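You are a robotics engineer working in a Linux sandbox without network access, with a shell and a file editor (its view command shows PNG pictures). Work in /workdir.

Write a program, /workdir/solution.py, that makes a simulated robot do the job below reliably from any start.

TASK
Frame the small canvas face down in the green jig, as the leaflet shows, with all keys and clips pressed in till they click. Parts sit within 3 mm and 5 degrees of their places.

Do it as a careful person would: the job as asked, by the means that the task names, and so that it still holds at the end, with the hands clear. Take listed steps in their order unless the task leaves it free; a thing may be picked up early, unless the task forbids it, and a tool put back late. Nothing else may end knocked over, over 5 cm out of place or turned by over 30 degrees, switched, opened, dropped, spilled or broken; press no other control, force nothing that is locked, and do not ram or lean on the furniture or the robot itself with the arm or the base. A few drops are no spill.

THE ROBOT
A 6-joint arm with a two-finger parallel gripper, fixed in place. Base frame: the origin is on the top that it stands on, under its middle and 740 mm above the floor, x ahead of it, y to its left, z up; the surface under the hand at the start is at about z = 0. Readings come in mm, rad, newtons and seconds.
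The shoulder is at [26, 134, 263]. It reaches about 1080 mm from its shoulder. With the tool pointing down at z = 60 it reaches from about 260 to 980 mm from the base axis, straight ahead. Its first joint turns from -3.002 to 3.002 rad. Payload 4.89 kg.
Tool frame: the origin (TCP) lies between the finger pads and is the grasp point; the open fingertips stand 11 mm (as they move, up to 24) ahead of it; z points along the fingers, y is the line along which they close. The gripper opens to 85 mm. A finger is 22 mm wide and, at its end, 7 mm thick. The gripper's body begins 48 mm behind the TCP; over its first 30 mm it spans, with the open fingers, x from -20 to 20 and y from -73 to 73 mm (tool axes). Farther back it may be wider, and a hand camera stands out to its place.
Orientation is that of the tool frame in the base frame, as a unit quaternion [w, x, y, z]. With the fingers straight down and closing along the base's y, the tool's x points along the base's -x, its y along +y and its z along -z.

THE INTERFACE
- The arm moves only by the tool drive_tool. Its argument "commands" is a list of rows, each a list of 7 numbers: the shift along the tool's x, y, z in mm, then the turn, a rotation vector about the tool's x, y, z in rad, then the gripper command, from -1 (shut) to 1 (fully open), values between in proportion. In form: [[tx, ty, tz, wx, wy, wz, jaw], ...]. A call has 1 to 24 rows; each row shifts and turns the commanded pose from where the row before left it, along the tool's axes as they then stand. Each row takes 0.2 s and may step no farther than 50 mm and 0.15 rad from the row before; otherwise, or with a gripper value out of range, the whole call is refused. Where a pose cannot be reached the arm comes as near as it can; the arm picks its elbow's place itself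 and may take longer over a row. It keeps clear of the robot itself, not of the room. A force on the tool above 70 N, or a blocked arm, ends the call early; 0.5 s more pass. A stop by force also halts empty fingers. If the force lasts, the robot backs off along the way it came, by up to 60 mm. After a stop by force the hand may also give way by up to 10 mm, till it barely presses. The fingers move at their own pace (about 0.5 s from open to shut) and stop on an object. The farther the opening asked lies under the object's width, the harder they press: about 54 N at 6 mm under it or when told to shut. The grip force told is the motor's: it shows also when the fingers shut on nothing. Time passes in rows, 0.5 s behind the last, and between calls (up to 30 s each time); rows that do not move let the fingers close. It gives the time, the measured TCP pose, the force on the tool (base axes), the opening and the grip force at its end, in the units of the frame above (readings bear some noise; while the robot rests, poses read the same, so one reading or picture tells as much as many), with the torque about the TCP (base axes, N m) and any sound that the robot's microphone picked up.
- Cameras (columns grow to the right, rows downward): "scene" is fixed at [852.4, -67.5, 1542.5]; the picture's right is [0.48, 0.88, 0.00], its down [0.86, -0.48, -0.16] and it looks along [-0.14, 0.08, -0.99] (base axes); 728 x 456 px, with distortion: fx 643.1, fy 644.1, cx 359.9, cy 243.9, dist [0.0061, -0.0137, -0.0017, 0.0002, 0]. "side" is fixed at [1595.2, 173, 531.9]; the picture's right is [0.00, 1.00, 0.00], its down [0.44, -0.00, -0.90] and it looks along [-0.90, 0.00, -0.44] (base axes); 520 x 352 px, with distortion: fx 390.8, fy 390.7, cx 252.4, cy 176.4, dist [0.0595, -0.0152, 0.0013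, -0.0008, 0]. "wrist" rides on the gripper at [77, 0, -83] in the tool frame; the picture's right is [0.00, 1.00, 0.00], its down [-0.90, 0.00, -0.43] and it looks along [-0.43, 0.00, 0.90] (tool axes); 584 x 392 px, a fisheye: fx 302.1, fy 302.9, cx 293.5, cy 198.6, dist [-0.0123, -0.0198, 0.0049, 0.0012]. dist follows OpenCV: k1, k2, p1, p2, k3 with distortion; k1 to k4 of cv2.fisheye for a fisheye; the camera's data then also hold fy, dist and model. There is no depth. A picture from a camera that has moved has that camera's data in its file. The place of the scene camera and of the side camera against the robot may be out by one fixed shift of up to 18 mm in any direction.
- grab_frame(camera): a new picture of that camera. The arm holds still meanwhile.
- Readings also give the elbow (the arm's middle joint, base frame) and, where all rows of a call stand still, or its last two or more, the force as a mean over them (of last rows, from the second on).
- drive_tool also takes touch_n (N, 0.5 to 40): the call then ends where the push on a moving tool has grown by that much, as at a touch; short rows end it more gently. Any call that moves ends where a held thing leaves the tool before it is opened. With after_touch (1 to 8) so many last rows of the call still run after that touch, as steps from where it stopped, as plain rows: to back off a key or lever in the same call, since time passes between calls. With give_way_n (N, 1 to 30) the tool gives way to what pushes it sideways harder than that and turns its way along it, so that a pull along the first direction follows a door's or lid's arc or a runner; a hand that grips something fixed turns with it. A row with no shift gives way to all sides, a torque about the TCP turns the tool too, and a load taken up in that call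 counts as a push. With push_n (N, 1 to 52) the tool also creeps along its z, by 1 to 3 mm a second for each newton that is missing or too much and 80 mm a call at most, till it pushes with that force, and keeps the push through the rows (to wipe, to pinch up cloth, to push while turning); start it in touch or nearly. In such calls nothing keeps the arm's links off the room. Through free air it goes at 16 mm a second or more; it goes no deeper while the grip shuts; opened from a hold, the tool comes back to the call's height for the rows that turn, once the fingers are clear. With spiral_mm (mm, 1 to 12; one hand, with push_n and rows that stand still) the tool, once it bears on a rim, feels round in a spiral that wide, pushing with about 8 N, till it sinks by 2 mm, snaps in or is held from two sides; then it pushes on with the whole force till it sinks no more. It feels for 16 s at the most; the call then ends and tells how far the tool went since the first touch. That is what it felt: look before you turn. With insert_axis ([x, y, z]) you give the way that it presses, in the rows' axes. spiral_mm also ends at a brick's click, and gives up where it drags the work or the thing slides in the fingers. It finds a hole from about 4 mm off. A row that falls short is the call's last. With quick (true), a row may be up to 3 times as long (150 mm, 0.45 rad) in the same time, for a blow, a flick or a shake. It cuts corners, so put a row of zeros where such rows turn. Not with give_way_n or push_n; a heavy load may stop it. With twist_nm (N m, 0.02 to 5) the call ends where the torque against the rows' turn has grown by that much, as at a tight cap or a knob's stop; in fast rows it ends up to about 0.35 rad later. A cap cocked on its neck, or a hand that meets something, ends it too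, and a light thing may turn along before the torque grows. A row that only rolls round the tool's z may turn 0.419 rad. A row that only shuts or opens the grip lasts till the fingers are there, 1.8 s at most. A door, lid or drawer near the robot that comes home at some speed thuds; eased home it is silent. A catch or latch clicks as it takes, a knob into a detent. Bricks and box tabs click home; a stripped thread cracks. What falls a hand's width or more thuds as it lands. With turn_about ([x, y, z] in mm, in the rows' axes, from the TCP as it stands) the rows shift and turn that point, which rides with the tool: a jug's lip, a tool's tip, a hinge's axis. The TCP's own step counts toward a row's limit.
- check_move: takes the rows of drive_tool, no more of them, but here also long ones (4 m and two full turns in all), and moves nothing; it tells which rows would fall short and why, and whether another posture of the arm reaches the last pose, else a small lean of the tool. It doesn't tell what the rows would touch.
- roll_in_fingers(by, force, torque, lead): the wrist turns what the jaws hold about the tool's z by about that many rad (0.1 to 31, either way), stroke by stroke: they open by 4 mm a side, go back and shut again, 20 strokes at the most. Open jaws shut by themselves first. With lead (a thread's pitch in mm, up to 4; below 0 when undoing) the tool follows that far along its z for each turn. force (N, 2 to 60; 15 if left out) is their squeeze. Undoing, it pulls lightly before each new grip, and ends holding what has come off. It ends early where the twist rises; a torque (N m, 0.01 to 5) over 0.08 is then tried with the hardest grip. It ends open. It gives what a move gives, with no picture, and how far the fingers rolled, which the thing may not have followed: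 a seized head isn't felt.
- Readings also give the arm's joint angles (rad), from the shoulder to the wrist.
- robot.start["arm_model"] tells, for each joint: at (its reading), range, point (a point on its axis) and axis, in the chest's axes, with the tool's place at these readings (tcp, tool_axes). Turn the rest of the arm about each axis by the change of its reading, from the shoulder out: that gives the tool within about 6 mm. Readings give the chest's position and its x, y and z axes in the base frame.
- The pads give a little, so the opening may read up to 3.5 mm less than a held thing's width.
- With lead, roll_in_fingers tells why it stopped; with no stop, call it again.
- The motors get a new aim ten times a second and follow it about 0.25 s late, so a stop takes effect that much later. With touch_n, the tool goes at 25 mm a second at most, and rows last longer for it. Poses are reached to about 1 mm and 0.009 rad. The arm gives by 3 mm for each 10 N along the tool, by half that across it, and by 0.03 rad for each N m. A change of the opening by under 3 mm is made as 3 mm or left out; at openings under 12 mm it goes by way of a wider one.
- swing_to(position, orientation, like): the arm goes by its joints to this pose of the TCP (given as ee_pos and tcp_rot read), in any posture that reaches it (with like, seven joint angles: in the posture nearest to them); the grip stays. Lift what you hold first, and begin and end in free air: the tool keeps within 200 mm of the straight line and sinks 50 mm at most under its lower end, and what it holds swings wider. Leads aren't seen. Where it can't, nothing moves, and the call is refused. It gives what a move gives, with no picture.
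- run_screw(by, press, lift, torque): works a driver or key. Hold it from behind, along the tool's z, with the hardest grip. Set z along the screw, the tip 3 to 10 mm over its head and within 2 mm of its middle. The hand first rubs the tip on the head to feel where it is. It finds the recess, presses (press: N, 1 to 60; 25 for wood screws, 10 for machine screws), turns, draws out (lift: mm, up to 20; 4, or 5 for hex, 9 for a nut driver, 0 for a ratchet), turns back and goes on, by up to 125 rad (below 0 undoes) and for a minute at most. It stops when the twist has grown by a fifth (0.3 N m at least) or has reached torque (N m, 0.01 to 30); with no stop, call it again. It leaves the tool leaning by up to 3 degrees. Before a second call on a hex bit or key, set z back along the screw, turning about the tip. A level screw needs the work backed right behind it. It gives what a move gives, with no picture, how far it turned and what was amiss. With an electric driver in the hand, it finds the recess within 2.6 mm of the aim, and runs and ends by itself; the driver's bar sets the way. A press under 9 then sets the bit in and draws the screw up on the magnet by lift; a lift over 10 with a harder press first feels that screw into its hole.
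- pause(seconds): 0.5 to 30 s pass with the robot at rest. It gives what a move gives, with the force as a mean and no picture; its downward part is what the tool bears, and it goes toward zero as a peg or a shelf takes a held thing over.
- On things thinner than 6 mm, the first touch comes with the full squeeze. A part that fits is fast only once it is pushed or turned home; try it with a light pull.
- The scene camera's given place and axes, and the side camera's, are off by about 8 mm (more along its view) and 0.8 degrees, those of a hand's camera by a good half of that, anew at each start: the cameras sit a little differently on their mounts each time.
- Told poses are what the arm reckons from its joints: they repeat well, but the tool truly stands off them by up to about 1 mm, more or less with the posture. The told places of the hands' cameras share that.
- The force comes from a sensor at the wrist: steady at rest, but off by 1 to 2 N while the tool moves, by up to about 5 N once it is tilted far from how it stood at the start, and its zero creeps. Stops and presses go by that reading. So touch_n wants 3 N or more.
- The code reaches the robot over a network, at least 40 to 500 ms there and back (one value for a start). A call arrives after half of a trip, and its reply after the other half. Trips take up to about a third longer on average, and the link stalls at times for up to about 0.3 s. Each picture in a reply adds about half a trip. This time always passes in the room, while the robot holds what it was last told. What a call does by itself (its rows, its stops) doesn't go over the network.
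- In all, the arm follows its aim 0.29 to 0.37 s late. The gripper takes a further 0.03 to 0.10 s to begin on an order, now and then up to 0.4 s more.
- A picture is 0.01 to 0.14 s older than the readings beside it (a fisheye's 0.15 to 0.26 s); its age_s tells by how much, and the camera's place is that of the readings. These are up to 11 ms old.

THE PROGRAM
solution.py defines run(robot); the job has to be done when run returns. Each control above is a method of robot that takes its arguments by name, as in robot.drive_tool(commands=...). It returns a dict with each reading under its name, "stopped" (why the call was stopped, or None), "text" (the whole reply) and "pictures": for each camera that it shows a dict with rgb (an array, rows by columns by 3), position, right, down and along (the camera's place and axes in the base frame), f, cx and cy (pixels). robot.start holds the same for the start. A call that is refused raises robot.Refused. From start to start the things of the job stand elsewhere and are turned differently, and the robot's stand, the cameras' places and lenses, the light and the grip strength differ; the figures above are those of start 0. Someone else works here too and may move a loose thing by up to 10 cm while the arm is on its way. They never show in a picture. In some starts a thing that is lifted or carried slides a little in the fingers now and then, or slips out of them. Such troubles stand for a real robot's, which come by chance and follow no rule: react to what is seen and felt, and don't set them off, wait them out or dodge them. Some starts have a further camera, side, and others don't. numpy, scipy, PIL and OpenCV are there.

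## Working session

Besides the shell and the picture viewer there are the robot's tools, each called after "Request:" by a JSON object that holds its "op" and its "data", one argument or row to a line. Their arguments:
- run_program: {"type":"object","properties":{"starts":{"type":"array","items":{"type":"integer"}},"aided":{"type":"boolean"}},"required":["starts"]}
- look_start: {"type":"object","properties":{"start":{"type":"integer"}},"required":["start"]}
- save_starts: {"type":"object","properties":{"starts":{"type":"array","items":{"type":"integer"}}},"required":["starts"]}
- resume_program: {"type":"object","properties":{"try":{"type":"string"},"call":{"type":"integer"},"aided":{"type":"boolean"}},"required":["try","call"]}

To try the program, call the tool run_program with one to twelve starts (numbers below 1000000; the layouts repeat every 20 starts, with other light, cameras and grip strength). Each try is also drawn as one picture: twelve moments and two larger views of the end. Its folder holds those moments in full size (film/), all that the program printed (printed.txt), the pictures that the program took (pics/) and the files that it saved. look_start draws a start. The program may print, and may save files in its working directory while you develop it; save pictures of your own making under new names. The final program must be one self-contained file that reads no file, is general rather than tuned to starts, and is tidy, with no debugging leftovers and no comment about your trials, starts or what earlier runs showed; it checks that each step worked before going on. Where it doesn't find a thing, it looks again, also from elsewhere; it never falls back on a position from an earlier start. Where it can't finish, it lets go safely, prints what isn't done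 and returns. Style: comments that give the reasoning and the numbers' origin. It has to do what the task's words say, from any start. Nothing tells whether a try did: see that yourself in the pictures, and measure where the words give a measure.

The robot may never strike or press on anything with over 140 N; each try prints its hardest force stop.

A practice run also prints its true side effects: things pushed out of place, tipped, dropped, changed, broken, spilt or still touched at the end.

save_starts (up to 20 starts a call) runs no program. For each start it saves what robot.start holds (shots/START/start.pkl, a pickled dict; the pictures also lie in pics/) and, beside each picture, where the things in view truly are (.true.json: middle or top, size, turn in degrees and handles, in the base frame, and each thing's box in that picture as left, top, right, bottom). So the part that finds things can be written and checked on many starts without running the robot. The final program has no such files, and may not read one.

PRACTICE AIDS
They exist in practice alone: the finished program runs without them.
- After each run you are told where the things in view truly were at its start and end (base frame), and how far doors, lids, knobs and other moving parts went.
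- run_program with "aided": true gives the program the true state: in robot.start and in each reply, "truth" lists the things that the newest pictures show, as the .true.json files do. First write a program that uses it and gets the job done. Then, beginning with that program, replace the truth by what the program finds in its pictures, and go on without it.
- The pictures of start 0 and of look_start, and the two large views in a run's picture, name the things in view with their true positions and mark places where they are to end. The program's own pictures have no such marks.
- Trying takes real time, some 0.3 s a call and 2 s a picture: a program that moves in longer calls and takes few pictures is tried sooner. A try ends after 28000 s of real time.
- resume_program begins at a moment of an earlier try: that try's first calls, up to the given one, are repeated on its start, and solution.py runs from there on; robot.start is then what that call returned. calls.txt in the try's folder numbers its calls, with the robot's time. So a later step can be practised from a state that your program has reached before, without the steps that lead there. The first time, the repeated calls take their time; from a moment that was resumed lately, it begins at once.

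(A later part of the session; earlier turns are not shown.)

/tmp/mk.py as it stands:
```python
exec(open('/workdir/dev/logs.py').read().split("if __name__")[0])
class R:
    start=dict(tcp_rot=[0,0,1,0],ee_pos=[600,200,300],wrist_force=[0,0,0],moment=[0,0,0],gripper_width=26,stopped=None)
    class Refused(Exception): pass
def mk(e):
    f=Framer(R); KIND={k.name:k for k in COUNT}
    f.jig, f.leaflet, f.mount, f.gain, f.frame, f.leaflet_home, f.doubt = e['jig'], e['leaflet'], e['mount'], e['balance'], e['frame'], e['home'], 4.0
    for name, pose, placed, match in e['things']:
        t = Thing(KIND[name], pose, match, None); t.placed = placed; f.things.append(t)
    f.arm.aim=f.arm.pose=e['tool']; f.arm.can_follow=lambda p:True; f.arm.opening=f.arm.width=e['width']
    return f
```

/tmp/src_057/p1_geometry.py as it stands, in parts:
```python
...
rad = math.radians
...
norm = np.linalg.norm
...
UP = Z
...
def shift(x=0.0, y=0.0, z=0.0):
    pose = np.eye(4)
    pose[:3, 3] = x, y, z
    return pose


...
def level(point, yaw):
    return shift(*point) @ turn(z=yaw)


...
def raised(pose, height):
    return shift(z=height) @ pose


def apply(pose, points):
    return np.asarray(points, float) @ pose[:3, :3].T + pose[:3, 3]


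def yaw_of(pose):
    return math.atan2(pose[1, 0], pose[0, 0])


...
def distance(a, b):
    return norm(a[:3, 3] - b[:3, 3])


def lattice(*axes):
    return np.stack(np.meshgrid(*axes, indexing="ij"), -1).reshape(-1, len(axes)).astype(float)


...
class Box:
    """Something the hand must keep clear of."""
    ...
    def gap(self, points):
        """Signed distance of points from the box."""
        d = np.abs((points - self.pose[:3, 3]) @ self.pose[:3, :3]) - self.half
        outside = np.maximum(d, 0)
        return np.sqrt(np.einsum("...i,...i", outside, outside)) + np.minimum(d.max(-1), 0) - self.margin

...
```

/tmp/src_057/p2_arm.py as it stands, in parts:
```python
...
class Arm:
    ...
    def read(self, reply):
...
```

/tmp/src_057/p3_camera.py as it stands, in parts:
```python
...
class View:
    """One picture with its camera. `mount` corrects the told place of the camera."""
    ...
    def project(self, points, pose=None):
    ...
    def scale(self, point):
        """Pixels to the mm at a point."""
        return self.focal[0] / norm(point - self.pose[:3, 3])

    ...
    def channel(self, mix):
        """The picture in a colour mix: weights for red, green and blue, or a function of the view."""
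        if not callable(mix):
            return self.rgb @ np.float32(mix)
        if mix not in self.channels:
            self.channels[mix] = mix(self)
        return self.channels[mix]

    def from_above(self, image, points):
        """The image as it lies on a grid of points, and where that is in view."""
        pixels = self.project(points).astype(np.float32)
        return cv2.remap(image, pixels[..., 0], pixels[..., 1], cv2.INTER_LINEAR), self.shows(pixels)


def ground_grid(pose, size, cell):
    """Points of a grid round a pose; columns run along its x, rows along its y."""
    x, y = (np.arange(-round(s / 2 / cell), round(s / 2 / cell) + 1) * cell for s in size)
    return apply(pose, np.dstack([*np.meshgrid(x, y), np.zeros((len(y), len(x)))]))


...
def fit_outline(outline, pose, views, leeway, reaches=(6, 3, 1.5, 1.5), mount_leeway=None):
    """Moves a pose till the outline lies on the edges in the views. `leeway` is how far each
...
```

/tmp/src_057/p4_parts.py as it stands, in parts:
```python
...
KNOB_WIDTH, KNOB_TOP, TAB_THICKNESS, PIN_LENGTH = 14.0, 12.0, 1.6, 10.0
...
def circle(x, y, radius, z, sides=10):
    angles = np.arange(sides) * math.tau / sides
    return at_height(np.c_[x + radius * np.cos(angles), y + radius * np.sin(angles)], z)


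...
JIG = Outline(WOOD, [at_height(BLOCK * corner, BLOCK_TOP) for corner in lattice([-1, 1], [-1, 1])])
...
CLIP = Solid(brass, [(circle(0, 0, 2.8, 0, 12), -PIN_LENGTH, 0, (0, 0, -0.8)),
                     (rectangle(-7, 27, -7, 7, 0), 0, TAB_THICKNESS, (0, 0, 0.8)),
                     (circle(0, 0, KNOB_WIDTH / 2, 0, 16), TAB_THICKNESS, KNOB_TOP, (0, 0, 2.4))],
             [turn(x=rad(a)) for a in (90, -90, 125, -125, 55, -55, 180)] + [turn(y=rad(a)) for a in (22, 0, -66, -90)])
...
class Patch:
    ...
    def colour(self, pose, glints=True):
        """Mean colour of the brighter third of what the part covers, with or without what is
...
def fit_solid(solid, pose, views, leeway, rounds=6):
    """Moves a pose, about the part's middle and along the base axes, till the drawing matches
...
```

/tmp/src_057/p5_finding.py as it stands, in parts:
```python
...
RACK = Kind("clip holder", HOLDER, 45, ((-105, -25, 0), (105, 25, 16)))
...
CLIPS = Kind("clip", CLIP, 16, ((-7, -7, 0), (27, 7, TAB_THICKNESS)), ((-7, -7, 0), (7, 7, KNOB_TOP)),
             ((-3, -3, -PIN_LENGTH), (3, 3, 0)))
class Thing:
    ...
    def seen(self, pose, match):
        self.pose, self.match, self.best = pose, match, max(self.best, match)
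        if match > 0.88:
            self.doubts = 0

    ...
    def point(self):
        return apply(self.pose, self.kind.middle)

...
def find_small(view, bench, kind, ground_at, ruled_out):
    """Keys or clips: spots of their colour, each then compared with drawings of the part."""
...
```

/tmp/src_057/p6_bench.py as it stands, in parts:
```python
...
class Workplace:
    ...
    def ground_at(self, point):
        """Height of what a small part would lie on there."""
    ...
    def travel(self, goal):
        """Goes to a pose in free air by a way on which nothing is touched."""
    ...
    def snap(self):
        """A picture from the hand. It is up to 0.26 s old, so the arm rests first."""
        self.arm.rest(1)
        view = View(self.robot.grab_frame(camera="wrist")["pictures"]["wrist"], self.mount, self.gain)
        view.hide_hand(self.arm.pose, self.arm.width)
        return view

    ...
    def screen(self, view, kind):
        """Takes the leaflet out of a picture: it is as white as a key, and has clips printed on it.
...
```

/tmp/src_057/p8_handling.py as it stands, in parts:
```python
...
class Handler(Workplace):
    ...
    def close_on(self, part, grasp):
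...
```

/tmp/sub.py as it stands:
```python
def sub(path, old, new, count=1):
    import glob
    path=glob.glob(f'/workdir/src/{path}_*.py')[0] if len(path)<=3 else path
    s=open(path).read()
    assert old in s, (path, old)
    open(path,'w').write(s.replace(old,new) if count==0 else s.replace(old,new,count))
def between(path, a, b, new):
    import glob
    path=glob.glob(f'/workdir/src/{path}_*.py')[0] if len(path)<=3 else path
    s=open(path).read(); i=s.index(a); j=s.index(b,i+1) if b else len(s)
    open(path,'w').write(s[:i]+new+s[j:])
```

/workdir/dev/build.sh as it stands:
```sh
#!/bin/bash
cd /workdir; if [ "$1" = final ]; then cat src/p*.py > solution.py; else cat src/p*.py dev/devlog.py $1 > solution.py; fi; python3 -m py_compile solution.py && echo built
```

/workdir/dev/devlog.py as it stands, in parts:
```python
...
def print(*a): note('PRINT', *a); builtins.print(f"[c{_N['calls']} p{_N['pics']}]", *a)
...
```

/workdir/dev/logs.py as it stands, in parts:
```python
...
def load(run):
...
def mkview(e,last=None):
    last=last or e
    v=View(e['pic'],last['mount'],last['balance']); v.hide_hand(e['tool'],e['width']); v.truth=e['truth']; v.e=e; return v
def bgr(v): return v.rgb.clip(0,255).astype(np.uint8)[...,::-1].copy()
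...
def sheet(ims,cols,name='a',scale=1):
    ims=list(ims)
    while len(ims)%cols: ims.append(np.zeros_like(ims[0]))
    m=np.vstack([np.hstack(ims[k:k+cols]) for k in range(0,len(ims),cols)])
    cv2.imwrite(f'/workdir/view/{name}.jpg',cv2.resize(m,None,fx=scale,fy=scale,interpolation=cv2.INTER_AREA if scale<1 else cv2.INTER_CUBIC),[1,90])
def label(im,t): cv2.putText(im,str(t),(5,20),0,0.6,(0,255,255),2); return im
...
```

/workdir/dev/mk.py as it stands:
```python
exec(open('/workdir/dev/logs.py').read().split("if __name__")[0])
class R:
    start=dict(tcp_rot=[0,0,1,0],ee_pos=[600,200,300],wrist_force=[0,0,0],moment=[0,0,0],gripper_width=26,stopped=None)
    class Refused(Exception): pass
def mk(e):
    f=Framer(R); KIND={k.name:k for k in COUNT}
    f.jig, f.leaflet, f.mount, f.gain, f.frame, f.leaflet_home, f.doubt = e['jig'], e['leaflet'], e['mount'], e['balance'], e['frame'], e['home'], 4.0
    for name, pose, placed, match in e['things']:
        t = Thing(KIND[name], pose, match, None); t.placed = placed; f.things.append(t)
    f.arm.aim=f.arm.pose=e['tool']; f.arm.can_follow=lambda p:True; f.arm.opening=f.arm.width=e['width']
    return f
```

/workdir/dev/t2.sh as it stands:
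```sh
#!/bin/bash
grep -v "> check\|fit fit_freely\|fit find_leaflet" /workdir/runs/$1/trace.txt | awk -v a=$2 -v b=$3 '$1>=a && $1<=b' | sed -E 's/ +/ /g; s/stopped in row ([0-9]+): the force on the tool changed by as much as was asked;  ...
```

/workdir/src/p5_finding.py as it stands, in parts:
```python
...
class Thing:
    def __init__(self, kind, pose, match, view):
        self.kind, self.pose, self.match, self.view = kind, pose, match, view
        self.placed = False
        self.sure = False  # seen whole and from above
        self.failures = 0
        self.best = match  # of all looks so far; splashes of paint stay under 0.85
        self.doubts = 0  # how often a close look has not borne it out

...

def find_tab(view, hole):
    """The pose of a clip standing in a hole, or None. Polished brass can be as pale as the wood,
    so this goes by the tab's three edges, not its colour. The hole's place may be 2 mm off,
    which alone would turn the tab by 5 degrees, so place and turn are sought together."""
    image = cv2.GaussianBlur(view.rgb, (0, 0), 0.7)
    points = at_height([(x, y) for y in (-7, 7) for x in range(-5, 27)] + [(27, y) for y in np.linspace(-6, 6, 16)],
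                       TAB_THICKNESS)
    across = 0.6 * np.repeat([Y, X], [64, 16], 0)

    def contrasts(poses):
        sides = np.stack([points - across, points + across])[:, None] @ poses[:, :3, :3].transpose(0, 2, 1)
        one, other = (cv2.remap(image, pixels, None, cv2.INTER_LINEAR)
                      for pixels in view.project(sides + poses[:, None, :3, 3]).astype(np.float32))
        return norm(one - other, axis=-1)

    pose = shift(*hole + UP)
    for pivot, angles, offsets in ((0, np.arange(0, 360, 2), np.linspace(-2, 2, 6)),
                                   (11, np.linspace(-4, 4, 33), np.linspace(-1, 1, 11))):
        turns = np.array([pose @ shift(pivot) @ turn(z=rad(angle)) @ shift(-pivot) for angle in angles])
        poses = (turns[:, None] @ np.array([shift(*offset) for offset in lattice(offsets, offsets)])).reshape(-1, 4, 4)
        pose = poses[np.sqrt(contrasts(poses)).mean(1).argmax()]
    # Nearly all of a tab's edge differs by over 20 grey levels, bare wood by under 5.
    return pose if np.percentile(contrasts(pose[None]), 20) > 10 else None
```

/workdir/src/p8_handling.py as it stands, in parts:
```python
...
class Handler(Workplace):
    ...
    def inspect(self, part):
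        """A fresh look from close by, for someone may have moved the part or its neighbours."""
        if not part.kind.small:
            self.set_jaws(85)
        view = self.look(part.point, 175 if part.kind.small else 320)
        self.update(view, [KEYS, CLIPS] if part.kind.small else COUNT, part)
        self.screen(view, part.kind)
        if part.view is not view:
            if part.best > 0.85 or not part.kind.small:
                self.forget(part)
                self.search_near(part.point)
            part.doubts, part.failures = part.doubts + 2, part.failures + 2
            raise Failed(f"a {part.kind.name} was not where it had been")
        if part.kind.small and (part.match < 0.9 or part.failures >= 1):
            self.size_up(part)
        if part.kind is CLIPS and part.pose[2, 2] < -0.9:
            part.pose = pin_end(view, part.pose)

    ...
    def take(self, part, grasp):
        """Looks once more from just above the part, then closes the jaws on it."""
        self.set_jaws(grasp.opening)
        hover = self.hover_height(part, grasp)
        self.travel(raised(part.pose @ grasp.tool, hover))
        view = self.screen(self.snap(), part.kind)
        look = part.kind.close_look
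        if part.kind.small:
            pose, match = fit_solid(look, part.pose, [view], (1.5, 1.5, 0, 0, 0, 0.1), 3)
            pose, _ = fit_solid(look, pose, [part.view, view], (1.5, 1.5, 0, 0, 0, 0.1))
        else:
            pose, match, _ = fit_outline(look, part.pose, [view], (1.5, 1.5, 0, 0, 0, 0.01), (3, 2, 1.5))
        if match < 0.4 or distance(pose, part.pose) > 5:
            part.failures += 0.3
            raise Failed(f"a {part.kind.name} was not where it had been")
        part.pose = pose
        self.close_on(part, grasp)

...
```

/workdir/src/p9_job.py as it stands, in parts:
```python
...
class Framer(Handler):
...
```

```bash
cd /workdir; grep -n "def update" -B62 -A50 src/p6*
```

```text
157-        raise Failed("no clear way")
158-
159-    def set_jaws(self, opening):
160-        """Opens or shuts the empty hand, drawn back to where the fingers are free to swing."""
161-        arm, boxes = self.arm, self.boxes()
162-        stops = [raised(arm.aim @ shift(z=-back), up)
163-                 for up, back in sorted(lattice([0, 15, 35, 70], [0, 30, 60]), key=sum)]
164-        if opening != arm.opening:
165-            gaps = np.min([self.room(stops, width, boxes, 2) for width in np.linspace(arm.opening, opening, 8)], 0)
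166-            least = min(self.room([arm.aim], arm.opening, boxes)[0], 0) - 0.5
167-            for stop, gap in zip(stops, gaps) if gaps[0] <= 0 else ():
168-                if gap > 0 and self.room(line(arm.aim, stop, 15.0), arm.opening, boxes).min() >= least:
169-                    arm.move(stop, 20)
170-                    break
171-            arm.grip(opening)
172-
173-    # ---- looking
174-
175-    def snap(self):
176-        """A picture from the hand. It is up to 0.26 s old, so the arm rests first."""
177-        self.arm.rest(1)
178-        view = View(self.robot.grab_frame(camera="wrist")["pictures"]["wrist"], self.mount, self.gain)
179-        view.hide_hand(self.arm.pose, self.arm.width)
180-        return view
181-
182-    def look(self, point, span, yaw=None, slant=0.0, toward=np.zeros(3)):
183-        """Looks at a point from `span` mm, as nearly from above (or at that slant, toward that
184-        side) as the room allows, else from farther off. A yaw says which way is up in the picture."""
185-        poses, costs = [], []
186-        for heading, lean in lattice(np.radians(range(0, 360, 15)), np.radians([-68, -55, -42, -30, -18, -5, 8, 22])):
187-            pose = hand_pose((0, 0, 0), heading, lean)
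188-            wanted = norm(turn_between(self.arm.aim, pose)) * 0.1 if yaw is None else 1 - math.cos(heading - yaw)
189-            wanted += abs(abs(lean + rad(18)) - slant) - toward @ pose[:3, :3] @ SIGHT
190-            for far in (1.0, 1.35, 1.8):
191-                poses.append(moved(pose, point - pose[:3, :3] @ (HAND_CAMERA + far * span * SIGHT)))
192-                costs.append(wanted + 1.2 * (far - 1))
193-        costs = np.where(self.room(poses, self.arm.opening, self.boxes(), 6) > 0, costs, np.inf)
194-        for _ in range(4):
195-            if not np.isfinite(costs.min()):
196-                break
197-            pose = poses[costs.argmin()]
198-            try:
199-                self.travel(pose)
200-                return self.snap()
201-            except Failed:
202-                if self.arm.stopped:
203-                    raise
204-                costs[[distance(pose, other) < 0.4 * span for other in poses]] = np.inf
205-        raise Failed("no place to look from")
206-
207-    def screen(self, view, kind):
208-        """Takes the leaflet out of a picture: it is as white as a key, and has clips printed on it.
209-        Only its blank foot stays for clips, which may lie on it. The base plate goes too, as it may
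210-        hide a moulding's end."""
211-        view.usable = view.field.copy()
212-        for box in leaflet_boxes(self.leaflet, 1.5)[:1 if kind is CLIPS else 2] + [BASE_PLATE]:
213-            view.hide_sheet(box)
214-        return view
215-
216-    def loose(self, kind):
217-        return [thing for thing in self.things if thing.kind is kind and not thing.placed and thing is not self.held]
218-
219:    def update(self, view, kinds=COUNT, focus=None):
220-        """Brings the list of loose things up to date with what a picture shows well."""
221-        def well_seen(thing):
222-            points = np.vstack([thing.points(), thing.point + lattice([-20, 20], [-20, 20], [0])])
223-            return (view.shows(view.project(points)).mean() > 0.95 and not hidden(thing.point)
224-                    and norm((thing.point - view.pose[:3, 3])[:2]) < 0.6 * view.pose[2, 3])
225-
226-        def hidden(point):
227-            ray = np.linspace(point, view.pose[:3, 3], 60)
228-            return min(box.gap(ray).min() for box in leaflet_boxes(self.leaflet, 4) + [BASE_PLATE]) < 4
229-
230-        def ruled_out(kind, point):
231-            sight = (point - view.pose[:3, 3]) / norm(point - view.pose[:3, 3])
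232-            known = [(thing.point, 17) for thing in self.things if thing.placed and thing.kind is kind]
233-            known += [(key.point, 10) for key in self.loose(KEYS) if key.view is view and key.match > 0.85]
234-            known += [(screw, 6) for screw in apply(self.jig, SCREWS)]
235-            return any(norm(np.cross(spot - point, sight)) < radius for spot, radius in known)
236-
237-        def merge(found, sorts):
238-            for new in found:
239-                new.sure = well_seen(new)
240-            for old in sorted((thing for kind in sorts for thing in self.loose(kind)), key=lambda t: t is not focus):
241-                same = [new for new in found if new.kind is old.kind and norm(new.point - old.point) < old.kind.apart]
242-                if same:
243-                    new = same[0]
244-                    found.remove(new)
245-                    if new.sure or old is focus or new.match > old.match and not old.sure:
246-                        old.seen(new.pose, new.match)
247-                        old.sure, old.view = new.sure, view
248-                elif well_seen(old) and not (old.kind.small and (old.doubts or old is focus)):
249-                    self.things.remove(old)  # doubtful spots are kept, or they would be found anew
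250-            self.things += found
251-            for kind in sorts:  # with all of a kind accounted for, poor matches are something else
252-                if sum(t.kind is kind and (t.placed or t.sure and t.credit > 0.88) for t in self.things) >= COUNT[kind]:
253-                    self.things = [t for t in self.things
254-                                   if t not in self.loose(kind) or t.credit > 0.88 or t.doubts or t is focus]
255-
256-        large = [kind for kind in kinds if not kind.small]
257-        if large:
258-            taken = self.fixtures()[:8] + [box for thing in self.things if thing.placed for box in thing.boxes()]
259-            merge(find_large(self.screen(view, large[0]), self.jig, large, taken), large)
260-        for kind in kinds:
261-            if kind.small:
262-                merge(find_small(self.screen(view, kind), self.jig, kind, self.ground_at, ruled_out), [kind])
263-
264-    def survey(self, spots, span=340, **how):
265-        self.set_jaws(85)
266-        for x, y in spots:
267-            try:
268-                self.update(self.look(apply(self.jig, (x, y, 0)), span, **how))
269-            except Failed as trouble:
```

```bash
cd /workdir; export OMP_NUM_THREADS=1; ls runs/059_start127/pics | sed -n '7,14p'; cat > dev/raw.py <<'EOF'
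exec(open('/workdir/dev/mk.py').read())
import glob, json
def raw(run):
    out=[]
    for f in sorted(glob.glob(f'/workdir/runs/{run}/pics/*_wrist.json'), key=lambda f:int(os.path.basename(f).split('_')[0])):
        d=json.load(open(f)); d['rgb']=cv2.imread(f[:-4]+'png')[...,::-1].copy()
        for k in ('right','down','along','position','dist'): d[k]=np.array(d[k])
        out.append(d)
    return out
EOF
cat > /tmp/c1.py <<'EOF'
exec(open('/workdir/dev/raw.py').read())
P=raw('059_start127'); print(len(P), {k:v for k,v in P[5].items() if k!='rgb'})
c=np.array([173,744,17.]); ims=[]
for i,p in enumerate(P):
    v=View(p); px=v.project(c); s=v.scale(c)
    if s>0.8 and 40<px[0]<540 and 30<px[1]<330:
        print(i, px.round(), round(s,2), end='; ')
        r=int(45*s); im=cv2.getRectSubPix(bgr(v),(2*r,2*r),tuple(map(float,px))); ims.append(label(cv2.resize(im,(200,200),interpolation=cv2.INTER_CUBIC),i))
sheet(ims[:24],6)
EOF
python3 /tmp/c1.py; sed -n 80,90p src/p6*; sed -n '/def calibrate/,$p' src/p6*
```

```text
007_wrist.json
007_wrist.png
011_wrist.json
011_wrist.png
015_wrist.json
015_wrist.png
022_wrist.json
022_wrist.png
155 {'position': array([274. , 387.7, 152.3]), 'right': array([0.97, 0.26, 0.  ]), 'down': array([ 0.19, -0.71, -0.68]), 'along': array([-0.17,  0.65, -0.74]), 'f': 302.1, 'cx': 293.5, 'cy': 198.6, 'fy': 302.9, 'dist': array([-0.01, -0.02,  0.  ,  0.  ]), 'model': 'fisheye', 'age_s': 0.211}
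43 [537. 196.] 1.23; 49 [121. 106.] 1.49; 52 [138. 144.] 1.58; 54 [199.  69.] 1.64; 55 [341.  75.] 2.56; 72 [101. 253.] 1.17; 73 [488. 307.] 1.1; 77 [297. 164.] 1.63; 78 [133.  41.] 1.44; 80 [ 71. 202.] 1.76; 85 [419. 218.] 0.84; 86 [207. 237.] 0.87; 92 [284. 152.] 1.62; 104 [436. 186.] 1.08; 112 [303. 158.] 1.78; 113 [302. 160.] 1.79; 114 [195. 211.] 1.12; 121 [295. 167.] 1.64; 122 [301. 155.] 1.79; 123 [295. 149.] 1.94; 124 [303. 224.] 1.96; 125 [295. 159.] 1.74; 128 [206. 266.] 0.84; 130 [295. 160.] 1.59; 132 [293. 162.] 1.75; 134 [296. 162.] 1.6; 136 [177. 154.] 0.87; 150 [293. 161.] 1.74; 152 [287. 158.] 1.63;         return gap

    def ground_at(self, point):
        """Height of what a small part would lie on there."""
        boxes = self.fixtures()[:-2] + leaflet_boxes(self.leaflet, -8)[1:2]
        boxes += [box for thing in self.things if not thing.kind.small and thing is not self.held
                  for box in thing.boxes()]
        heights = np.arange(0.0, 60.0, 0.5)
        column = np.c_[np.tile(point[:2], (len(heights), 1)), heights]
        return heights[np.min([box.gap(column) for box in boxes], 0) <= 0.01].max(initial=0.0)

    def calibrate(self, views):
        """The hand camera sits about 5 mm and half a degree off its told place. The jig's
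        blocks, seen from all round, near and far, show by how much. Looks that are barred by
        the doubt in the leaflet's place are made up for once that is known better."""
        plan = [((0, 0), 300, 0, 0), ((140, 110), 150, 0.8, 0.4), ((0, 0), 270, 1.6, 0.3),  # spot, span, yaw, slant
                ((140, -110), 150, -0.6, 0), ((0, 0), 270, -1.6, 0.3), ((140, -110), 150, -2.6, 0.4),
                ((0, 0), 300, -3.1, 0)]
        high, views = views, list(views)
        for _ in range(2):
            barred = []
            for (x, y), span, yaw, slant in plan:
                try:
                    views.append(self.look(apply(self.jig, (x, y, BLOCK_TOP)), span, yaw_of(self.jig) + yaw, slant))
                except Failed:
                    self.back_off()
                    barred.append(((x, y), span, yaw, slant))
            self.jig, share, change = fit_outline(JIG, self.jig, views, (8, 8, 0, 0, 0, 0.03),
                                                  (10, 8, 5, 3, 2, 1.5, 1.5), (5, 5, 5, 0.01, 0.01, 0.01))
            self.mount = self.mount @ change
            for view in views:
                view.pose = view.told @ self.mount
            self.leaflet, _ = find_leaflet(high, self.jig, self.leaflet)
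            self.doubt, plan = 4.0, barred
        if share < 0.6:
            raise Failed("the camera could not be calibrated on the jig")
        return views
```

View /workdir/view/a.jpg

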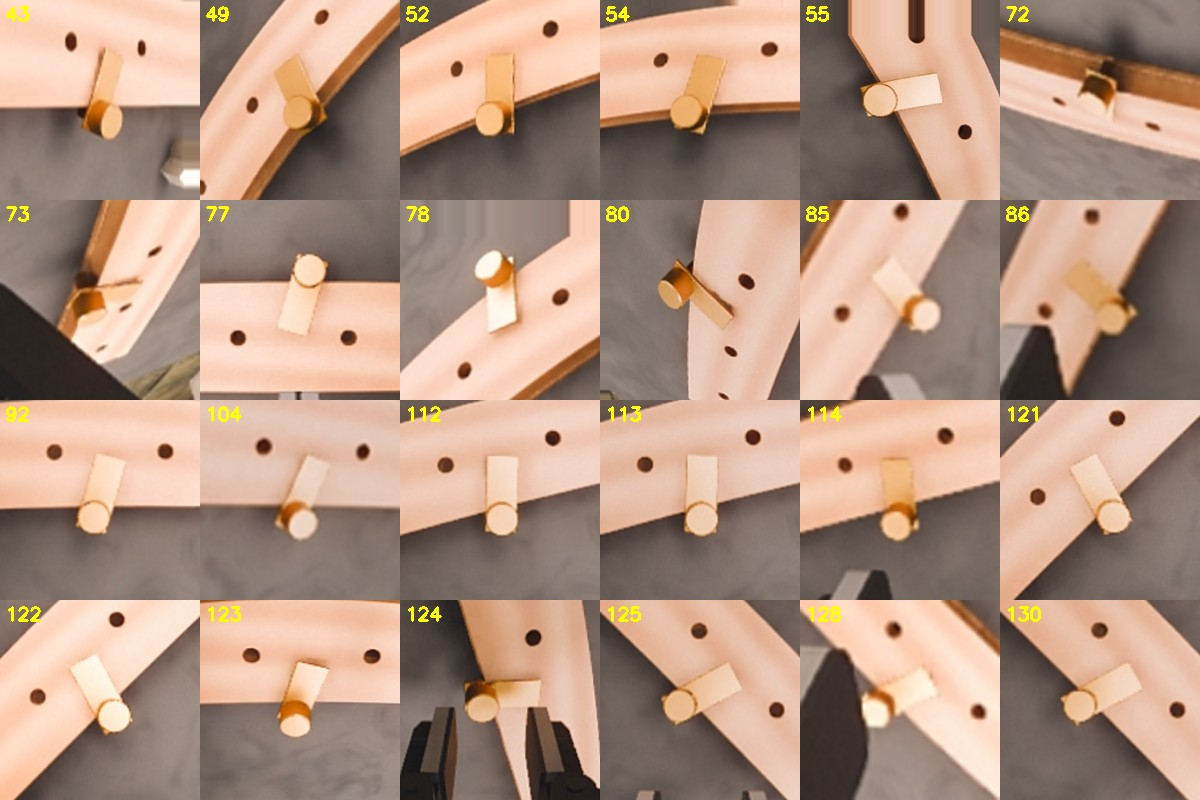

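```bash
cd /workdir; export OMP_NUM_THREADS=1; grep -n "gain" src/p6* ; cat > /tmp/c2.py <<'EOF'
exec(open('/workdir/dev/raw.py').read())
import sys
run=sys.argv[1]
P=raw(run)
jig=level((345,400,0),rad(90))
# gain and mount as the program would have them
vs=[View(p) for p in P[1:12]]
grid=ground_grid(jig@shift(0,125,0),(1100,600),8.)
cols=[]
for v in vs[:3]:
    rgb,sh=v.from_above(v.rgb,grid); cols.append(rgb[sh])
med=np.median(np.vstack(cols),0); print('bench',med)
gain=60/med
vs=[View(p,np.eye(4),gain) for p in P[4:11]]
jig,share,mount=fit_outline(JIG,jig,vs,(8,8,0,0,0,0.03),(10,8,5,3,2,1.5,1.5),(5,5,5,.01,.01,.01)); print(share,jig[:3,3])
pickle.dump((jig,mount,gain),open(f'/tmp/cal_{run}.pkl','wb'))
rack=Box(level((153,748,0),rad(90)),(-105,-25,0),(105,25,16))
ground=lambda p: 16.0 if rack.gap(np.r_[p[:2],5])<=0.01 else 0.0
c=np.array([173,744,17.])
for i,p in enumerate(P):
    v=View(p,mount,gain); px=v.project(c); s=v.scale(c)
    if s>0.8 and 40<px[0]<540 and 30<px[1]<330:
        F=find_small(v,jig,CLIPS,ground,lambda k,pt: norm(pt-c)>45)
        d=v.pose[:3,3]-c
        print(i,round(s,2),'slant',round(math.degrees(math.acos(d[2]/norm(d)))),'az',round(math.degrees(math.atan2(d[1],d[0]))),[(round(t.match,2),t.point.round().tolist(),t.pose[2,:3].round(1).tolist(),round(math.degrees(yaw_of(t.pose)))) for t in F])
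EOF
python3 /tmp/c2.py 059_start127
```

```text
32:        self.mount, self.gain = np.eye(4), 1.0
178:        view = View(self.robot.grab_frame(camera="wrist")["pictures"]["wrist"], self.mount, self.gain)
301:        self.gain = self.gain * factor
bench [137.12 120.   105.07]
0.9010840108401084 [345.25 399.64   0.  ]
43 1.23 slant 48 az -96 []
49 1.5 slant 35 az 25 [(np.float64(0.76), [170.0, 741.0, 11.0], [0.0, 0.0, 1.0], 168)]
52 1.59 slant 29 az 67 [(np.float64(0.77), [172.0, 740.0, 12.0], [0.0, -0.8, -0.6], 166)]
54 1.65 slant 25 az 44 [(np.float64(0.77), [177.0, 747.0, 27.0], [0.0, 0.0, 1.0], 170)]
55 2.57 slant 9 az -35 []
72 1.18 slant 66 az -26 []
73 1.11 slant 70 az -68 []
77 1.64 slant 1 az 77 []
78 1.44 slant 39 az -158 [(np.float64(0.63), [182.0, 741.0, 8.0], [-0.4, 0.0, 0.9], 18)]
80 1.77 slant 56 az -109 []
85 0.84 slant 26 az -173 []
86 0.87 slant 22 az 71 [(np.float64(0.71), [175.0, 749.0, 27.0], [0.0, 0.0, 1.0], -31)]
92 1.63 slant 2 az 36 []
104 1.09 slant 32 az -120 []
112 1.79 slant 2 az -77 []
113 1.8 slant 2 az -84 []
114 1.12 slant 29 az 123 []
121 1.65 slant 1 az 165 []
122 1.8 slant 2 az -91 []
123 1.96 slant 37 az -179 [(np.float64(0.54), [191.0, 733.0, 7.0], [0.0, 1.0, 0.0], -59)]
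124 1.98 slant 32 az -82 []
125 1.75 slant 1 az 3 []
128 0.84 slant 26 az -175 []
130 1.6 slant 1 az -15 []
132 1.76 slant 0 az -51 []
134 1.61 slant 1 az -34 []
136 0.87 slant 22 az 71 [(np.float64(0.66), [175.0, 749.0, 27.0], [0.0, 0.0, 1.0], -29)]
150 1.75 slant 0 az -45 []
152 1.64 slant 1 az 56 []
```

```bash
cd /workdir; export OMP_NUM_THREADS=1; sed -n 294,334p src/p6*; cat > /tmp/c3.py <<'EOF'
exec(open('/workdir/dev/raw.py').read())
P=raw('059_start127'); jig,mount,gain=pickle.load(open('/tmp/cal_059_start127.pkl','rb'))
c=np.array([173,744,17.]); ims=[]
pose=level((182.5,741.3,16),rad(164))
for i in (49,77,92,112,122,123,124,130):
    v=View(P[i],mount,gain); px=v.project(c); s=v.scale(c); r=int(40*s)
    def crop(im): return cv2.resize(cv2.getRectSubPix(im,(2*r,2*r),tuple(map(float,px))),(150,150),interpolation=cv2.INTER_CUBIC)
    b=bgr(v); b=(v.rgb*1.7).clip(0,255).astype(np.uint8)[...,::-1].copy()
    ch=cv2.cvtColor((v.channel(brass)*4).clip(0,255).astype(np.uint8),cv2.COLOR_GRAY2BGR)
    ims.append(np.vstack([label(crop(b),i),crop(ch)]))
    S=lambda q: (cv2.getRectSubPix(P[i]['rgb'],(3,3),tuple(map(float,v.project(apply(pose,q))))).reshape(-1,3).mean(0)).round()
    print(i,'tab',S((18,0,1.6)),'knob',S((0,0,12)),'wood',S((18,14,0)),S((18,-14,0)),'bench',S((-20,0,-16)))
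sheet(ims,8)
EOF
python3 /tmp/c3.py
```

```text
        views = []
        for roll in rolls:
            arm.move(lookout(swing, roll))
            views.append(self.snap())
        return views

    def regrade(self, views, factor):
        self.gain = self.gain * factor
        for view in views:
            view.rgb *= np.float32(factor)

    def get_bearings(self):
        """Finds the jig and the leaflet. The bench's grey then sets the pictures' brightness,
        and the leaflet's paper their white."""
        self.arm.grip(85)
        swing = posture(self.arm.pose[None])[0][0, 0]
        for _ in range(4):
            views = self.look_round(swing)
            self.jig = find_jig(views)
            if self.jig is not None:
                # From a little left of the jig the leaflet's face is seen, not its back.
                beside = math.atan2(*(self.jig[:3, 3] - SHOULDER)[1::-1]) + 0.15
                if swing <= beside + 0.1:
                    break
                swing = beside
            else:
                swing += math.copysign(0.4, 0.5 - swing)  # on toward the middle of the bench
        if self.jig is None:
            raise Failed("the jig was not found")
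        around = ground_grid(self.jig, (700, 430), 6.0)
        greys = [grey[shown] for grey, shown in (view.from_above(view.channel((0, 1, 0)), around) for view in views)]
        self.regrade(views, BENCH_GREY / np.percentile(np.concatenate(greys), 20))
        self.leaflet, _ = find_leaflet(views, self.jig)
        page = ground_grid(self.leaflet @ BOARD @ shift(y=BOARD_LENGTH / 2), (BOARD_WIDTH - 40, BOARD_LENGTH - 40), 10)
        paper = np.vstack([rgb[shown] for rgb, shown in (view.from_above(view.rgb, page) for view in views)])
        paper = np.median(paper[paper[:, 1] >= np.median(paper[:, 1])], 0) if len(paper) else np.ones(3)
        self.regrade(views, paper[1] / paper)
        if apply(inv(self.jig), self.leaflet[:3, 3])[1] < 0:
            self.jig = self.jig @ turn(z=math.pi)
        return views

49 tab [233. 171. 102.] knob [232. 170. 102.] wood [246. 206. 183.] [249. 213. 193.] bench [89. 79. 73.]
77 tab [254. 226. 202.] knob [255. 222. 192.] wood [251. 210. 189.] [252. 218. 200.] bench [129. 114. 106.]
92 tab [254. 223. 198.] knob [254. 216. 181.] wood [249. 213. 193.] [250. 215. 197.] bench [116. 102.  95.]
112 tab [247. 218. 197.] knob [244. 210. 182.] wood [238. 200. 180.] [239. 204. 184.] bench [110.  96.  89.]
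122 tab [255. 243. 223.] knob [255. 238. 216.] wood [255. 223. 203.] [255. 227. 208.] bench [131. 114. 106.]
123 tab [255. 225. 202.] knob [253. 217. 189.] wood [249. 209. 187.] [244. 203. 180.] bench [212. 136.  57.]
124 tab [235. 194. 160.] knob [231. 185. 142.] wood [221. 176. 148.] [232. 196. 177.] bench [106.  93.  87.]
130 tab [244. 212. 188.] knob [237. 194. 156.] wood [233. 194. 172.] [233. 195. 174.] bench [106.  92.  85.]
```

View /workdir/view/a.jpg

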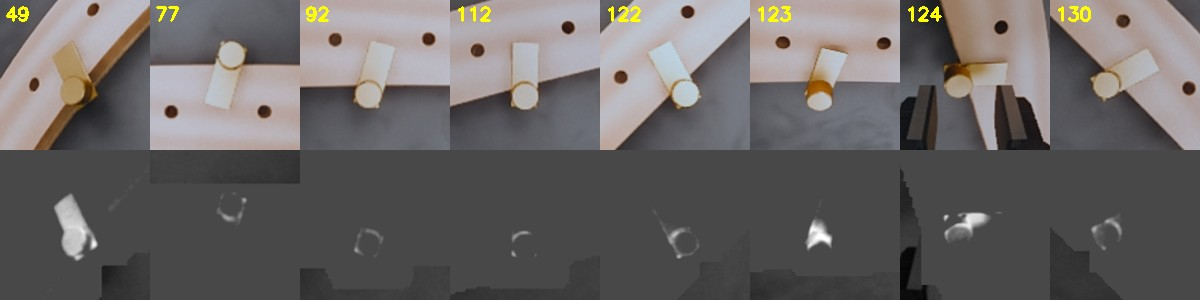

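```bash
cd /workdir; export OMP_NUM_THREADS=1; cp -r src /tmp/src_059; cat > /tmp/e4.py <<'EOF'
exec(open('/tmp/sub.py').read())
sub('p5','''def find_tab(view, hole):
''','''def find_knob(view, point):
    """Where the pin of an upright clip is, within 22 mm of a point at the height of its tab.
    It goes by the knob's round edge, whatever its colour."""
    image = cv2.GaussianBlur(view.rgb, (0, 0), 0.7)
    pins = point + lattice(np.arange(-22, 22.1, 0.8), np.arange(-22, 22.1, 0.8), [0])
    inner, outer = (cv2.remap(image, view.project(pins[:, None] + ring).astype(np.float32), None, cv2.INTER_LINEAR)
                    for ring in (circle(0, 0, KNOB_WIDTH / 2 + out, KNOB_TOP, 24) for out in (-1.2, 0.2)))
    return pins[np.log(norm(inner - outer, axis=-1) + 1).mean(1).argmax()]


def find_tab(view, hole):
''')
sub('p6','''    def loose(self, kind):
''','''    def clip_on_ledge(self, view, point):
        """The pose of a clip near a point that hangs by its tab on the holder or the frame, or
        None. From above it mirrors the lamp and is as pale as the wood, so only its edges tell."""
        heights = {self.ground_at(point + spot) for spot in circle(0, 0, 18, 0, 8)}
        for height in sorted(height for height in heights if height >= PIN_LENGTH):
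            pose = find_tab(view, find_knob(view, np.r_[point[:2], height]) - UP)
            if (pose is not None and self.ground_at(apply(pose, 20 * X)) == height
                    and not any(thing.placed and distance(thing.pose, pose) < 14 for thing in self.things)):
                return pose
        return None

    def loose(self, kind):
''')
EOF
python3 /tmp/e4.py; dev/build.sh; cat dev/lib.py | head; cat > /tmp/c4.py <<'EOF'
exec(open('/workdir/dev/raw.py').read())
import time
for run in ('059_start127','057_start107'):
    P=raw(run); 
    jig=level((345,400,0),rad(90))
    vs=[View(p,np.eye(4),0.55) for p in P[4:11]]
    jig,share,mount=fit_outline(JIG,jig,vs,(8,8,0,0,0,0.03),(10,8,5,3,2,1.5,1.5),(5,5,5,.01,.01,.01))
    around = ground_grid(jig, (700, 430), 6.0)
    greys=[g[s] for g,s in (v.from_above(v.channel((0,1,0)),around) for v in [View(p,mount) for p in P[1:4]])]
    gain=60/np.percentile(np.concatenate(greys),20); print(run,share,gain)
    f=Framer(R); f.jig=jig; f.leaflet=level((60,402,0),rad(90)); f.doubt=4.; f.things=[Thing(RACK,level((153,748,0),rad(90)),1,None)]
    c=np.array([173,744,17.]); rng=np.random.default_rng(0)
    for i,p in enumerate(P):
        v=View(p,mount,gain); px=v.project(c); s=v.scale(c)
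        if s>1.4 and 200<px[0]<400 and 60<px[1]<330:
            t=time.time(); pose=f.clip_on_ledge(v,c+np.r_[rng.uniform(-8,8,2),0])
            print(i,round(s,2),None if pose is None else (apply(pose,CLIPS.middle).round(1).tolist(),round(math.degrees(yaw_of(pose)),1)),round(time.time()-t,1))
EOF
python3 /tmp/c4.py
```

```text
built
import glob,sys,pickle,time
for f in sorted(glob.glob('/workdir/src/p*.py')): exec(compile(open(f).read(),f,'exec'))
np.set_printoptions(precision=2, suppress=True, linewidth=170)
059_start127 0.9024390243902439 0.60458755
54 1.65 None 0.4
55 2.57 ([172.6, 744.4, 17.0], 164.5) 0.3
77 1.64 ([172.9, 743.8, 17.0], 163.5) 0.3
92 1.63 None 0.3
112 1.79 ([173.2, 744.2, 17.0], 164.0) 0.3
113 1.8 ([172.9, 743.6, 17.0], 165.8) 0.3
121 1.65 ([173.0, 743.3, 17.0], 165.8) 0.3
122 1.8 ([173.1, 744.0, 17.0], 164.0) 0.3
123 1.96 ([173.7, 743.4, 17.0], 164.5) 0.3
124 1.98 None 0.3
125 1.75 ([172.9, 743.2, 17.0], 165.5) 0.3
130 1.6 ([172.8, 743.7, 17.0], 163.5) 0.3
132 1.76 ([172.8, 743.7, 17.0], 163.8) 0.3
134 1.61 ([172.9, 743.8, 17.0], 163.5) 0.3
150 1.75 ([172.9, 743.9, 17.0], 164.0) 0.3
152 1.64 ([172.8, 743.3, 17.0], 165.2) 0.3
057_start107 0.85546875 1.0382938
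51 2.47 ([172.2, 742.9, 17.0], 164.5) 0.3
58 1.59 ([172.7, 743.0, 17.0], 165.0) 0.3
60 1.62 ([172.3, 742.9, 17.0], 165.2) 0.3
61 1.77 ([172.6, 742.9, 17.0], 160.5) 0.3
62 1.61 ([172.4, 742.8, 17.0], 165.5) 0.3
63 1.92 ([172.9, 742.5, 17.0], 162.8) 0.3
74 1.76 ([173.2, 742.8, 17.0], 163.8) 0.3
75 1.91 ([173.6, 743.8, 17.0], 167.0) 0.3
76 1.93 ([172.4, 742.7, 17.0], 160.5) 0.3
```

```bash
cd /workdir; export OMP_NUM_THREADS=1; cat > /tmp/c5.py <<'EOF'
exec(open('/workdir/dev/raw.py').read())
P=raw('059_start127'); jig,mount,_=pickle.load(open('/tmp/cal_059_start127.pkl','rb')); gain=0.6*np.array([.9,1,1.08])
true=level((173,744,16),rad(164))@shift(-10)
for i in (54,55,92,123,124):
    v=View(P[i],mount,gain); k=find_knob(v,np.array([173,744,16.])); print(i,(k-true[:3,3]).round(1), find_tab(v,k-UP) is not None, find_tab(v,true[:3,3]-UP) is not None, round(fit_solid(CLIP,true,[v],(1.5,1.5,0,0,0,.1),3)[1],2))
EOF
python3 /tmp/c5.py
cat > /tmp/c6.py <<'EOF'
exec(open('/workdir/dev/mk.py').read())
n=m=0
for run in sorted(glob.glob('runs/0[345]*/log.pkl')):
    run=run.split('/')[1]
    if run<'033': continue
    for i,e in enumerate(load(run)):
        if not e['by'].startswith('look<inspect') or e['frame'] is None: continue
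        f=mk(e); v=mkview(e)
        aim=[t for t in f.things if not t.placed and t.kind.small]
        if not aim: continue
        t=min(aim,key=lambda t:norm(v.project(t.point)-(295,160)))
        if t.kind is not CLIPS or norm(v.project(t.point)-(295,160))>25: continue
        n+=1
        if max(f.ground_at(t.point+s) for s in circle(0,0,18,0,8))<PIN_LENGTH: continue
        m+=1
        pose=f.clip_on_ledge(v,t.point)
        if pose is not None: print(run,i,round(t.match,2),t.point.round().tolist(),t.pose[2,:3].round(1).tolist(),'->',apply(pose,CLIPS.middle).round().tolist(),round(math.degrees(yaw_of(pose))),flush=True)
print(n,m)
EOF
time python3 /tmp/c6.py
```

```text
54 [ 1.2 -0.   0. ] False False 0.92
55 [ 1.2 -0.   0. ] True True 0.37
92 [ 1.2 -0.   0. ] True True 0.5
123 [-0.4 -0.   0. ] True True 0.62
124 [ 1.2 -0.8  0. ] False False 0.39
033_start23 75 0.98 [626.0, 72.0, 44.0] [-0.4, 0.0, 0.9] -> [625.0, 72.0, 37.0] 165
033_start23 77 0.97 [627.0, 72.0, 44.0] [-0.4, 0.0, 0.9] -> [626.0, 72.0, 37.0] 166
033_start32 85 0.97 [354.0, 267.0, 44.0] [-0.4, 0.0, 0.9] -> [354.0, 267.0, 37.0] 13
033_start32 87 0.93 [355.0, 267.0, 44.0] [-0.4, 0.0, 0.9] -> [354.0, 268.0, 37.0] 20
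033_start33 77 0.98 [531.0, 190.0, 44.0] [-0.4, 0.0, 0.9] -> [531.0, 191.0, 37.0] 36
033_start33 79 0.97 [530.0, 190.0, 44.0] [-0.4, 0.0, 0.9] -> [531.0, 190.0, 37.0] 36
037_start47 61 0.84 [175.0, 750.0, 27.0] [0.0, 0.0, 1.0] -> [173.0, 744.0, 17.0] 164
048_start67 69 0.84 [175.0, 749.0, 27.0] [0.0, 0.0, 1.0] -> [173.0, 743.0, 17.0] 165
048_start67 71 0.93 [174.0, 743.0, 24.0] [-0.4, 0.0, 0.9] -> [173.0, 744.0, 17.0] 166
055_start87 99 0.85 [171.0, 742.0, 24.0] [-0.4, 0.0, 0.9] -> [172.0, 744.0, 17.0] 164
058_start106 77 0.55 [404.0, 493.0, 32.0] [0.0, 0.0, 1.0] -> [403.0, 497.0, 37.0] 104
852 83
real	1m26.543s
user	1m12.284s
sys	0m12.543s
```

```bash
cd /workdir; export OMP_NUM_THREADS=1; cat > /tmp/e5.py <<'EOF'
exec(open('/tmp/sub.py').read())
between('p6','    def clip_on_ledge','    def loose(self','''    def hanging_clip(self, view, point):
        """The pose of a clip near a point that hangs with its tab on a ledge and its pin over the
        edge, or None. From above it mirrors the lamp and is as pale as wood, so only edges tell."""
        heights = {self.ground_at(point + spot) for spot in circle(0, 0, 18, 0, 8)}
        for height in sorted(height for height in heights if height >= PIN_LENGTH):
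            pose = find_tab(view, find_knob(view, np.r_[point[:2], height]) - UP)
            if pose is not None:
                under_pin, under_tab = (self.ground_at(apply(pose, x * X)) for x in (0, 20))
                if under_tab == height and under_pin <= height - PIN_LENGTH:
                    return pose
        return None

''')
sub('p5','''        self.sure = False  # seen whole and from above
''','''        self.sure = False  # seen whole and from above
        self.hanging = False  # a clip on a ledge, found by its edges
''')
sub('p8','''        self.screen(view, part.kind)
        if part.view is not view:
''','''        self.screen(view, part.kind)
        by_edges = part.kind is CLIPS and (part.failures < 2 or part.view is not view)
        pose = self.hanging_clip(view, part.point) if by_edges else None
        part.hanging = pose is not None
        if part.hanging:
            return part.seen(pose, 0.9)
        if part.view is not view:
''')
sub('p8','''        self.travel(raised(part.pose @ grasp.tool, hover))
        view = self.screen(self.snap(), part.kind)
''','''        self.travel(raised(part.pose @ grasp.tool, hover))
        if part.hanging:  # seen aslant, the knob hides the edges that it was found by
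            return self.close_on(part, grasp)
        view = self.screen(self.snap(), part.kind)
''')
EOF
python3 /tmp/e5.py; grep -n "def hanging_clip" -A16 src/p6*; dev/build.sh; sed -i 's/clip_on_ledge/hanging_clip/' /tmp/c4.py /tmp/c6.py; python3 /tmp/c4.py | awk '{print $1,$3,$4,$5,$6}' | tr '\n' ';'; echo; python3 /tmp/c6.py; grep -n "self.take(" -B4 src/p8* src/p9* | grep -v "^--" | cut -c1-150
```

```text
216:    def hanging_clip(self, view, point):
217-        """The pose of a clip near a point that hangs with its tab on a ledge and its pin over the
218-        edge, or None. From above it mirrors the lamp and is as pale as wood, so only edges tell."""
219-        heights = {self.ground_at(point + spot) for spot in circle(0, 0, 18, 0, 8)}
220-        for height in sorted(height for height in heights if height >= PIN_LENGTH):
221-            pose = find_tab(view, find_knob(view, np.r_[point[:2], height]) - UP)
222-            if pose is not None:
223-                under_pin, under_tab = (self.ground_at(apply(pose, x * X)) for x in (0, 20))
224-                if under_tab == height and under_pin <= height - PIN_LENGTH:
225-                    return pose
226-        return None
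227-
228-    def loose(self, kind):
229-        return [thing for thing in self.things if thing.kind is kind and not thing.placed and thing is not self.held]
230-
231-    def update(self, view, kinds=COUNT, focus=None):
232-        """Brings the list of loose things up to date with what a picture shows well."""
built
059_start127 0.60458755   ;54 None 0.4  ;55 ([172.6, 744.4, 17.0], 164.5);77 ([172.9, 743.8, 17.0], 163.5);92 None 0.3  ;112 ([173.2, 744.2, 17.0], 164.0);113 ([172.9, 743.6, 17.0], 165.8);121 ([173.0, 743.3, 17.0], 165.8);122 ([173.1, 744.0, 17.0], 164.0);123 ([173.7, 743.4, 17.0], 164.5);124 None 0.2  ;125 ([172.9, 743.2, 17.0], 165.5);130 ([172.8, 743.7, 17.0], 163.5);132 ([172.8, 743.7, 17.0], 163.8);134 ([172.9, 743.8, 17.0], 163.5);150 ([172.9, 743.9, 17.0], 164.0);152 ([172.8, 743.3, 17.0], 165.2);057_start107 1.0382938   ;51 ([172.2, 742.9, 17.0], 164.5);58 ([172.7, 743.0, 17.0], 165.0);60 ([172.3, 742.9, 17.0], 165.2);61 ([172.6, 742.9, 17.0], 160.5);62 ([172.4, 742.8, 17.0], 165.5);63 ([172.9, 742.5, 17.0], 162.8);74 ([173.2, 742.8, 17.0], 163.8);75 ([173.6, 743.8, 17.0], 167.0);76 ([172.4, 742.7, 17.0], 160.5);
037_start47 61 0.84 [175.0, 750.0, 27.0] [0.0, 0.0, 1.0] -> [173.0, 744.0, 17.0] 164
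048_start67 69 0.84 [175.0, 749.0, 27.0] [0.0, 0.0, 1.0] -> [173.0, 743.0, 17.0] 165
048_start67 71 0.93 [174.0, 743.0, 24.0] [-0.4, 0.0, 0.9] -> [173.0, 744.0, 17.0] 166
055_start87 99 0.85 [171.0, 742.0, 24.0] [-0.4, 0.0, 0.9] -> [172.0, 744.0, 17.0] 164
058_start106 77 0.55 [404.0, 493.0, 32.0] [0.0, 0.0, 1.0] -> [403.0, 497.0, 37.0] 104
852 83
src/p8_handling.py-283-        plan = self.plan_aside(part, self.boxes(part), avoid)
src/p8_handling.py-284-        if not plan:
src/p8_handling.py-285-            part.failures += 1
src/p8_handling.py-286-            raise Failed(f"a {part.kind.name} is in the way and out of reach")
src/p8_handling.py:287:        self.take(part, plan.grasp)
src/p9_job.py-116-            part = strays[0] if strays else max(self.loose(seat.kind), key=promise)
src/p9_job.py-117-            self.inspect(part)
src/p9_job.py-118-            plan = self.plan_fitting(part, seat, self.boxes(part))
src/p9_job.py-119-            if plan:
src/p9_job.py:120:                self.take(part, plan.grasp)
src/p9_job.py-121-                return plan.goal
src/p9_job.py-122-            plan = self.plan_two_goes(part, seat, self.boxes(part))
src/p9_job.py-123-            if plan:
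src/p9_job.py:124:                self.take(part, plan.grasp)
```

```bash
cd /workdir; export OMP_NUM_THREADS=1; cat > /tmp/e6.py <<'EOF'
exec(open('/tmp/sub.py').read())
sub('p8','''            return part.seen(pose, 0.9)
''','''            part.seen(pose, 0.9)
            return
''')
EOF
python3 /tmp/e6.py; dev/build.sh; cat > /tmp/c7.py <<'EOF'
exec(open('/workdir/dev/mk.py').read())
L=load('058_start106'); ims=[]
for i in (77,78,79):
    e=L[i]; v=mkview(e); c=np.array([403,497,37.]); px=v.project(c); r=int(40*v.scale(c))
    ims.append(label(cv2.resize(cv2.getRectSubPix(bgr(v),(2*r,2*r),tuple(map(float,px))),(250,250),interpolation=cv2.INTER_CUBIC),f"{i} {e['by'][:14]}"))
sheet(ims,3)
EOF
python3 /tmp/c7.py; bash dev/t2.sh 058_start106 735 790 110 | head -24
```

```text
built
740 p80 = [ 86.8 -59.9 36.3]/13.0 F [-0.09 0.88 1.01] M [-0.15 0.02 0.04] w 13.9
744 p81 fit stand_clip 1.00 [-0.5 -0.2 0. 0. 0. -0. ]
744 p81 sink [ -0. -106.7 37. ]/90.0 13.0 1.5 
750 p81 > TOUCH r5 [452.9 400.2 74. ] [-0.9 0.8 1.8]
751 p81 > TOUCH r8 [453. 400.3 74. ] [-0.8 0.8 2.2]
752 p81 > stopped in row 3: it sank and bears again, or is held from two sides; the c [450.2 402.5 67.9] [0.9 
752 p81 = True [ 2.2 -104.9 40.6]/90.0 F [-0.49 0.01 7.8 ] M [-0.17 0.04 0.04] w 13.9
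758 p82 tab -71.8 [-0.92 0.75] []
758 p82 turn_clip <clip [ -9. -108. 38.] m0.95 f0> [ 0.5 -105. 37. ]/90.0
760 p82 close_on <clip [ -9. -108. 38.] m0.95 f0> <g o26 w1.27>
772 p82 = [ 0.5 -105. 37. ]/-161.9 F [0.22 0.5 1.21] M [-0.14 -0.02 0.04] w 13.9
779 p83 tab -179.5 [-0.83 0.67] []
779 p83 press 
788 p83 > TOUCH r8 [450.7 400.2 73. ] [0.1 0.5 2.1]
```

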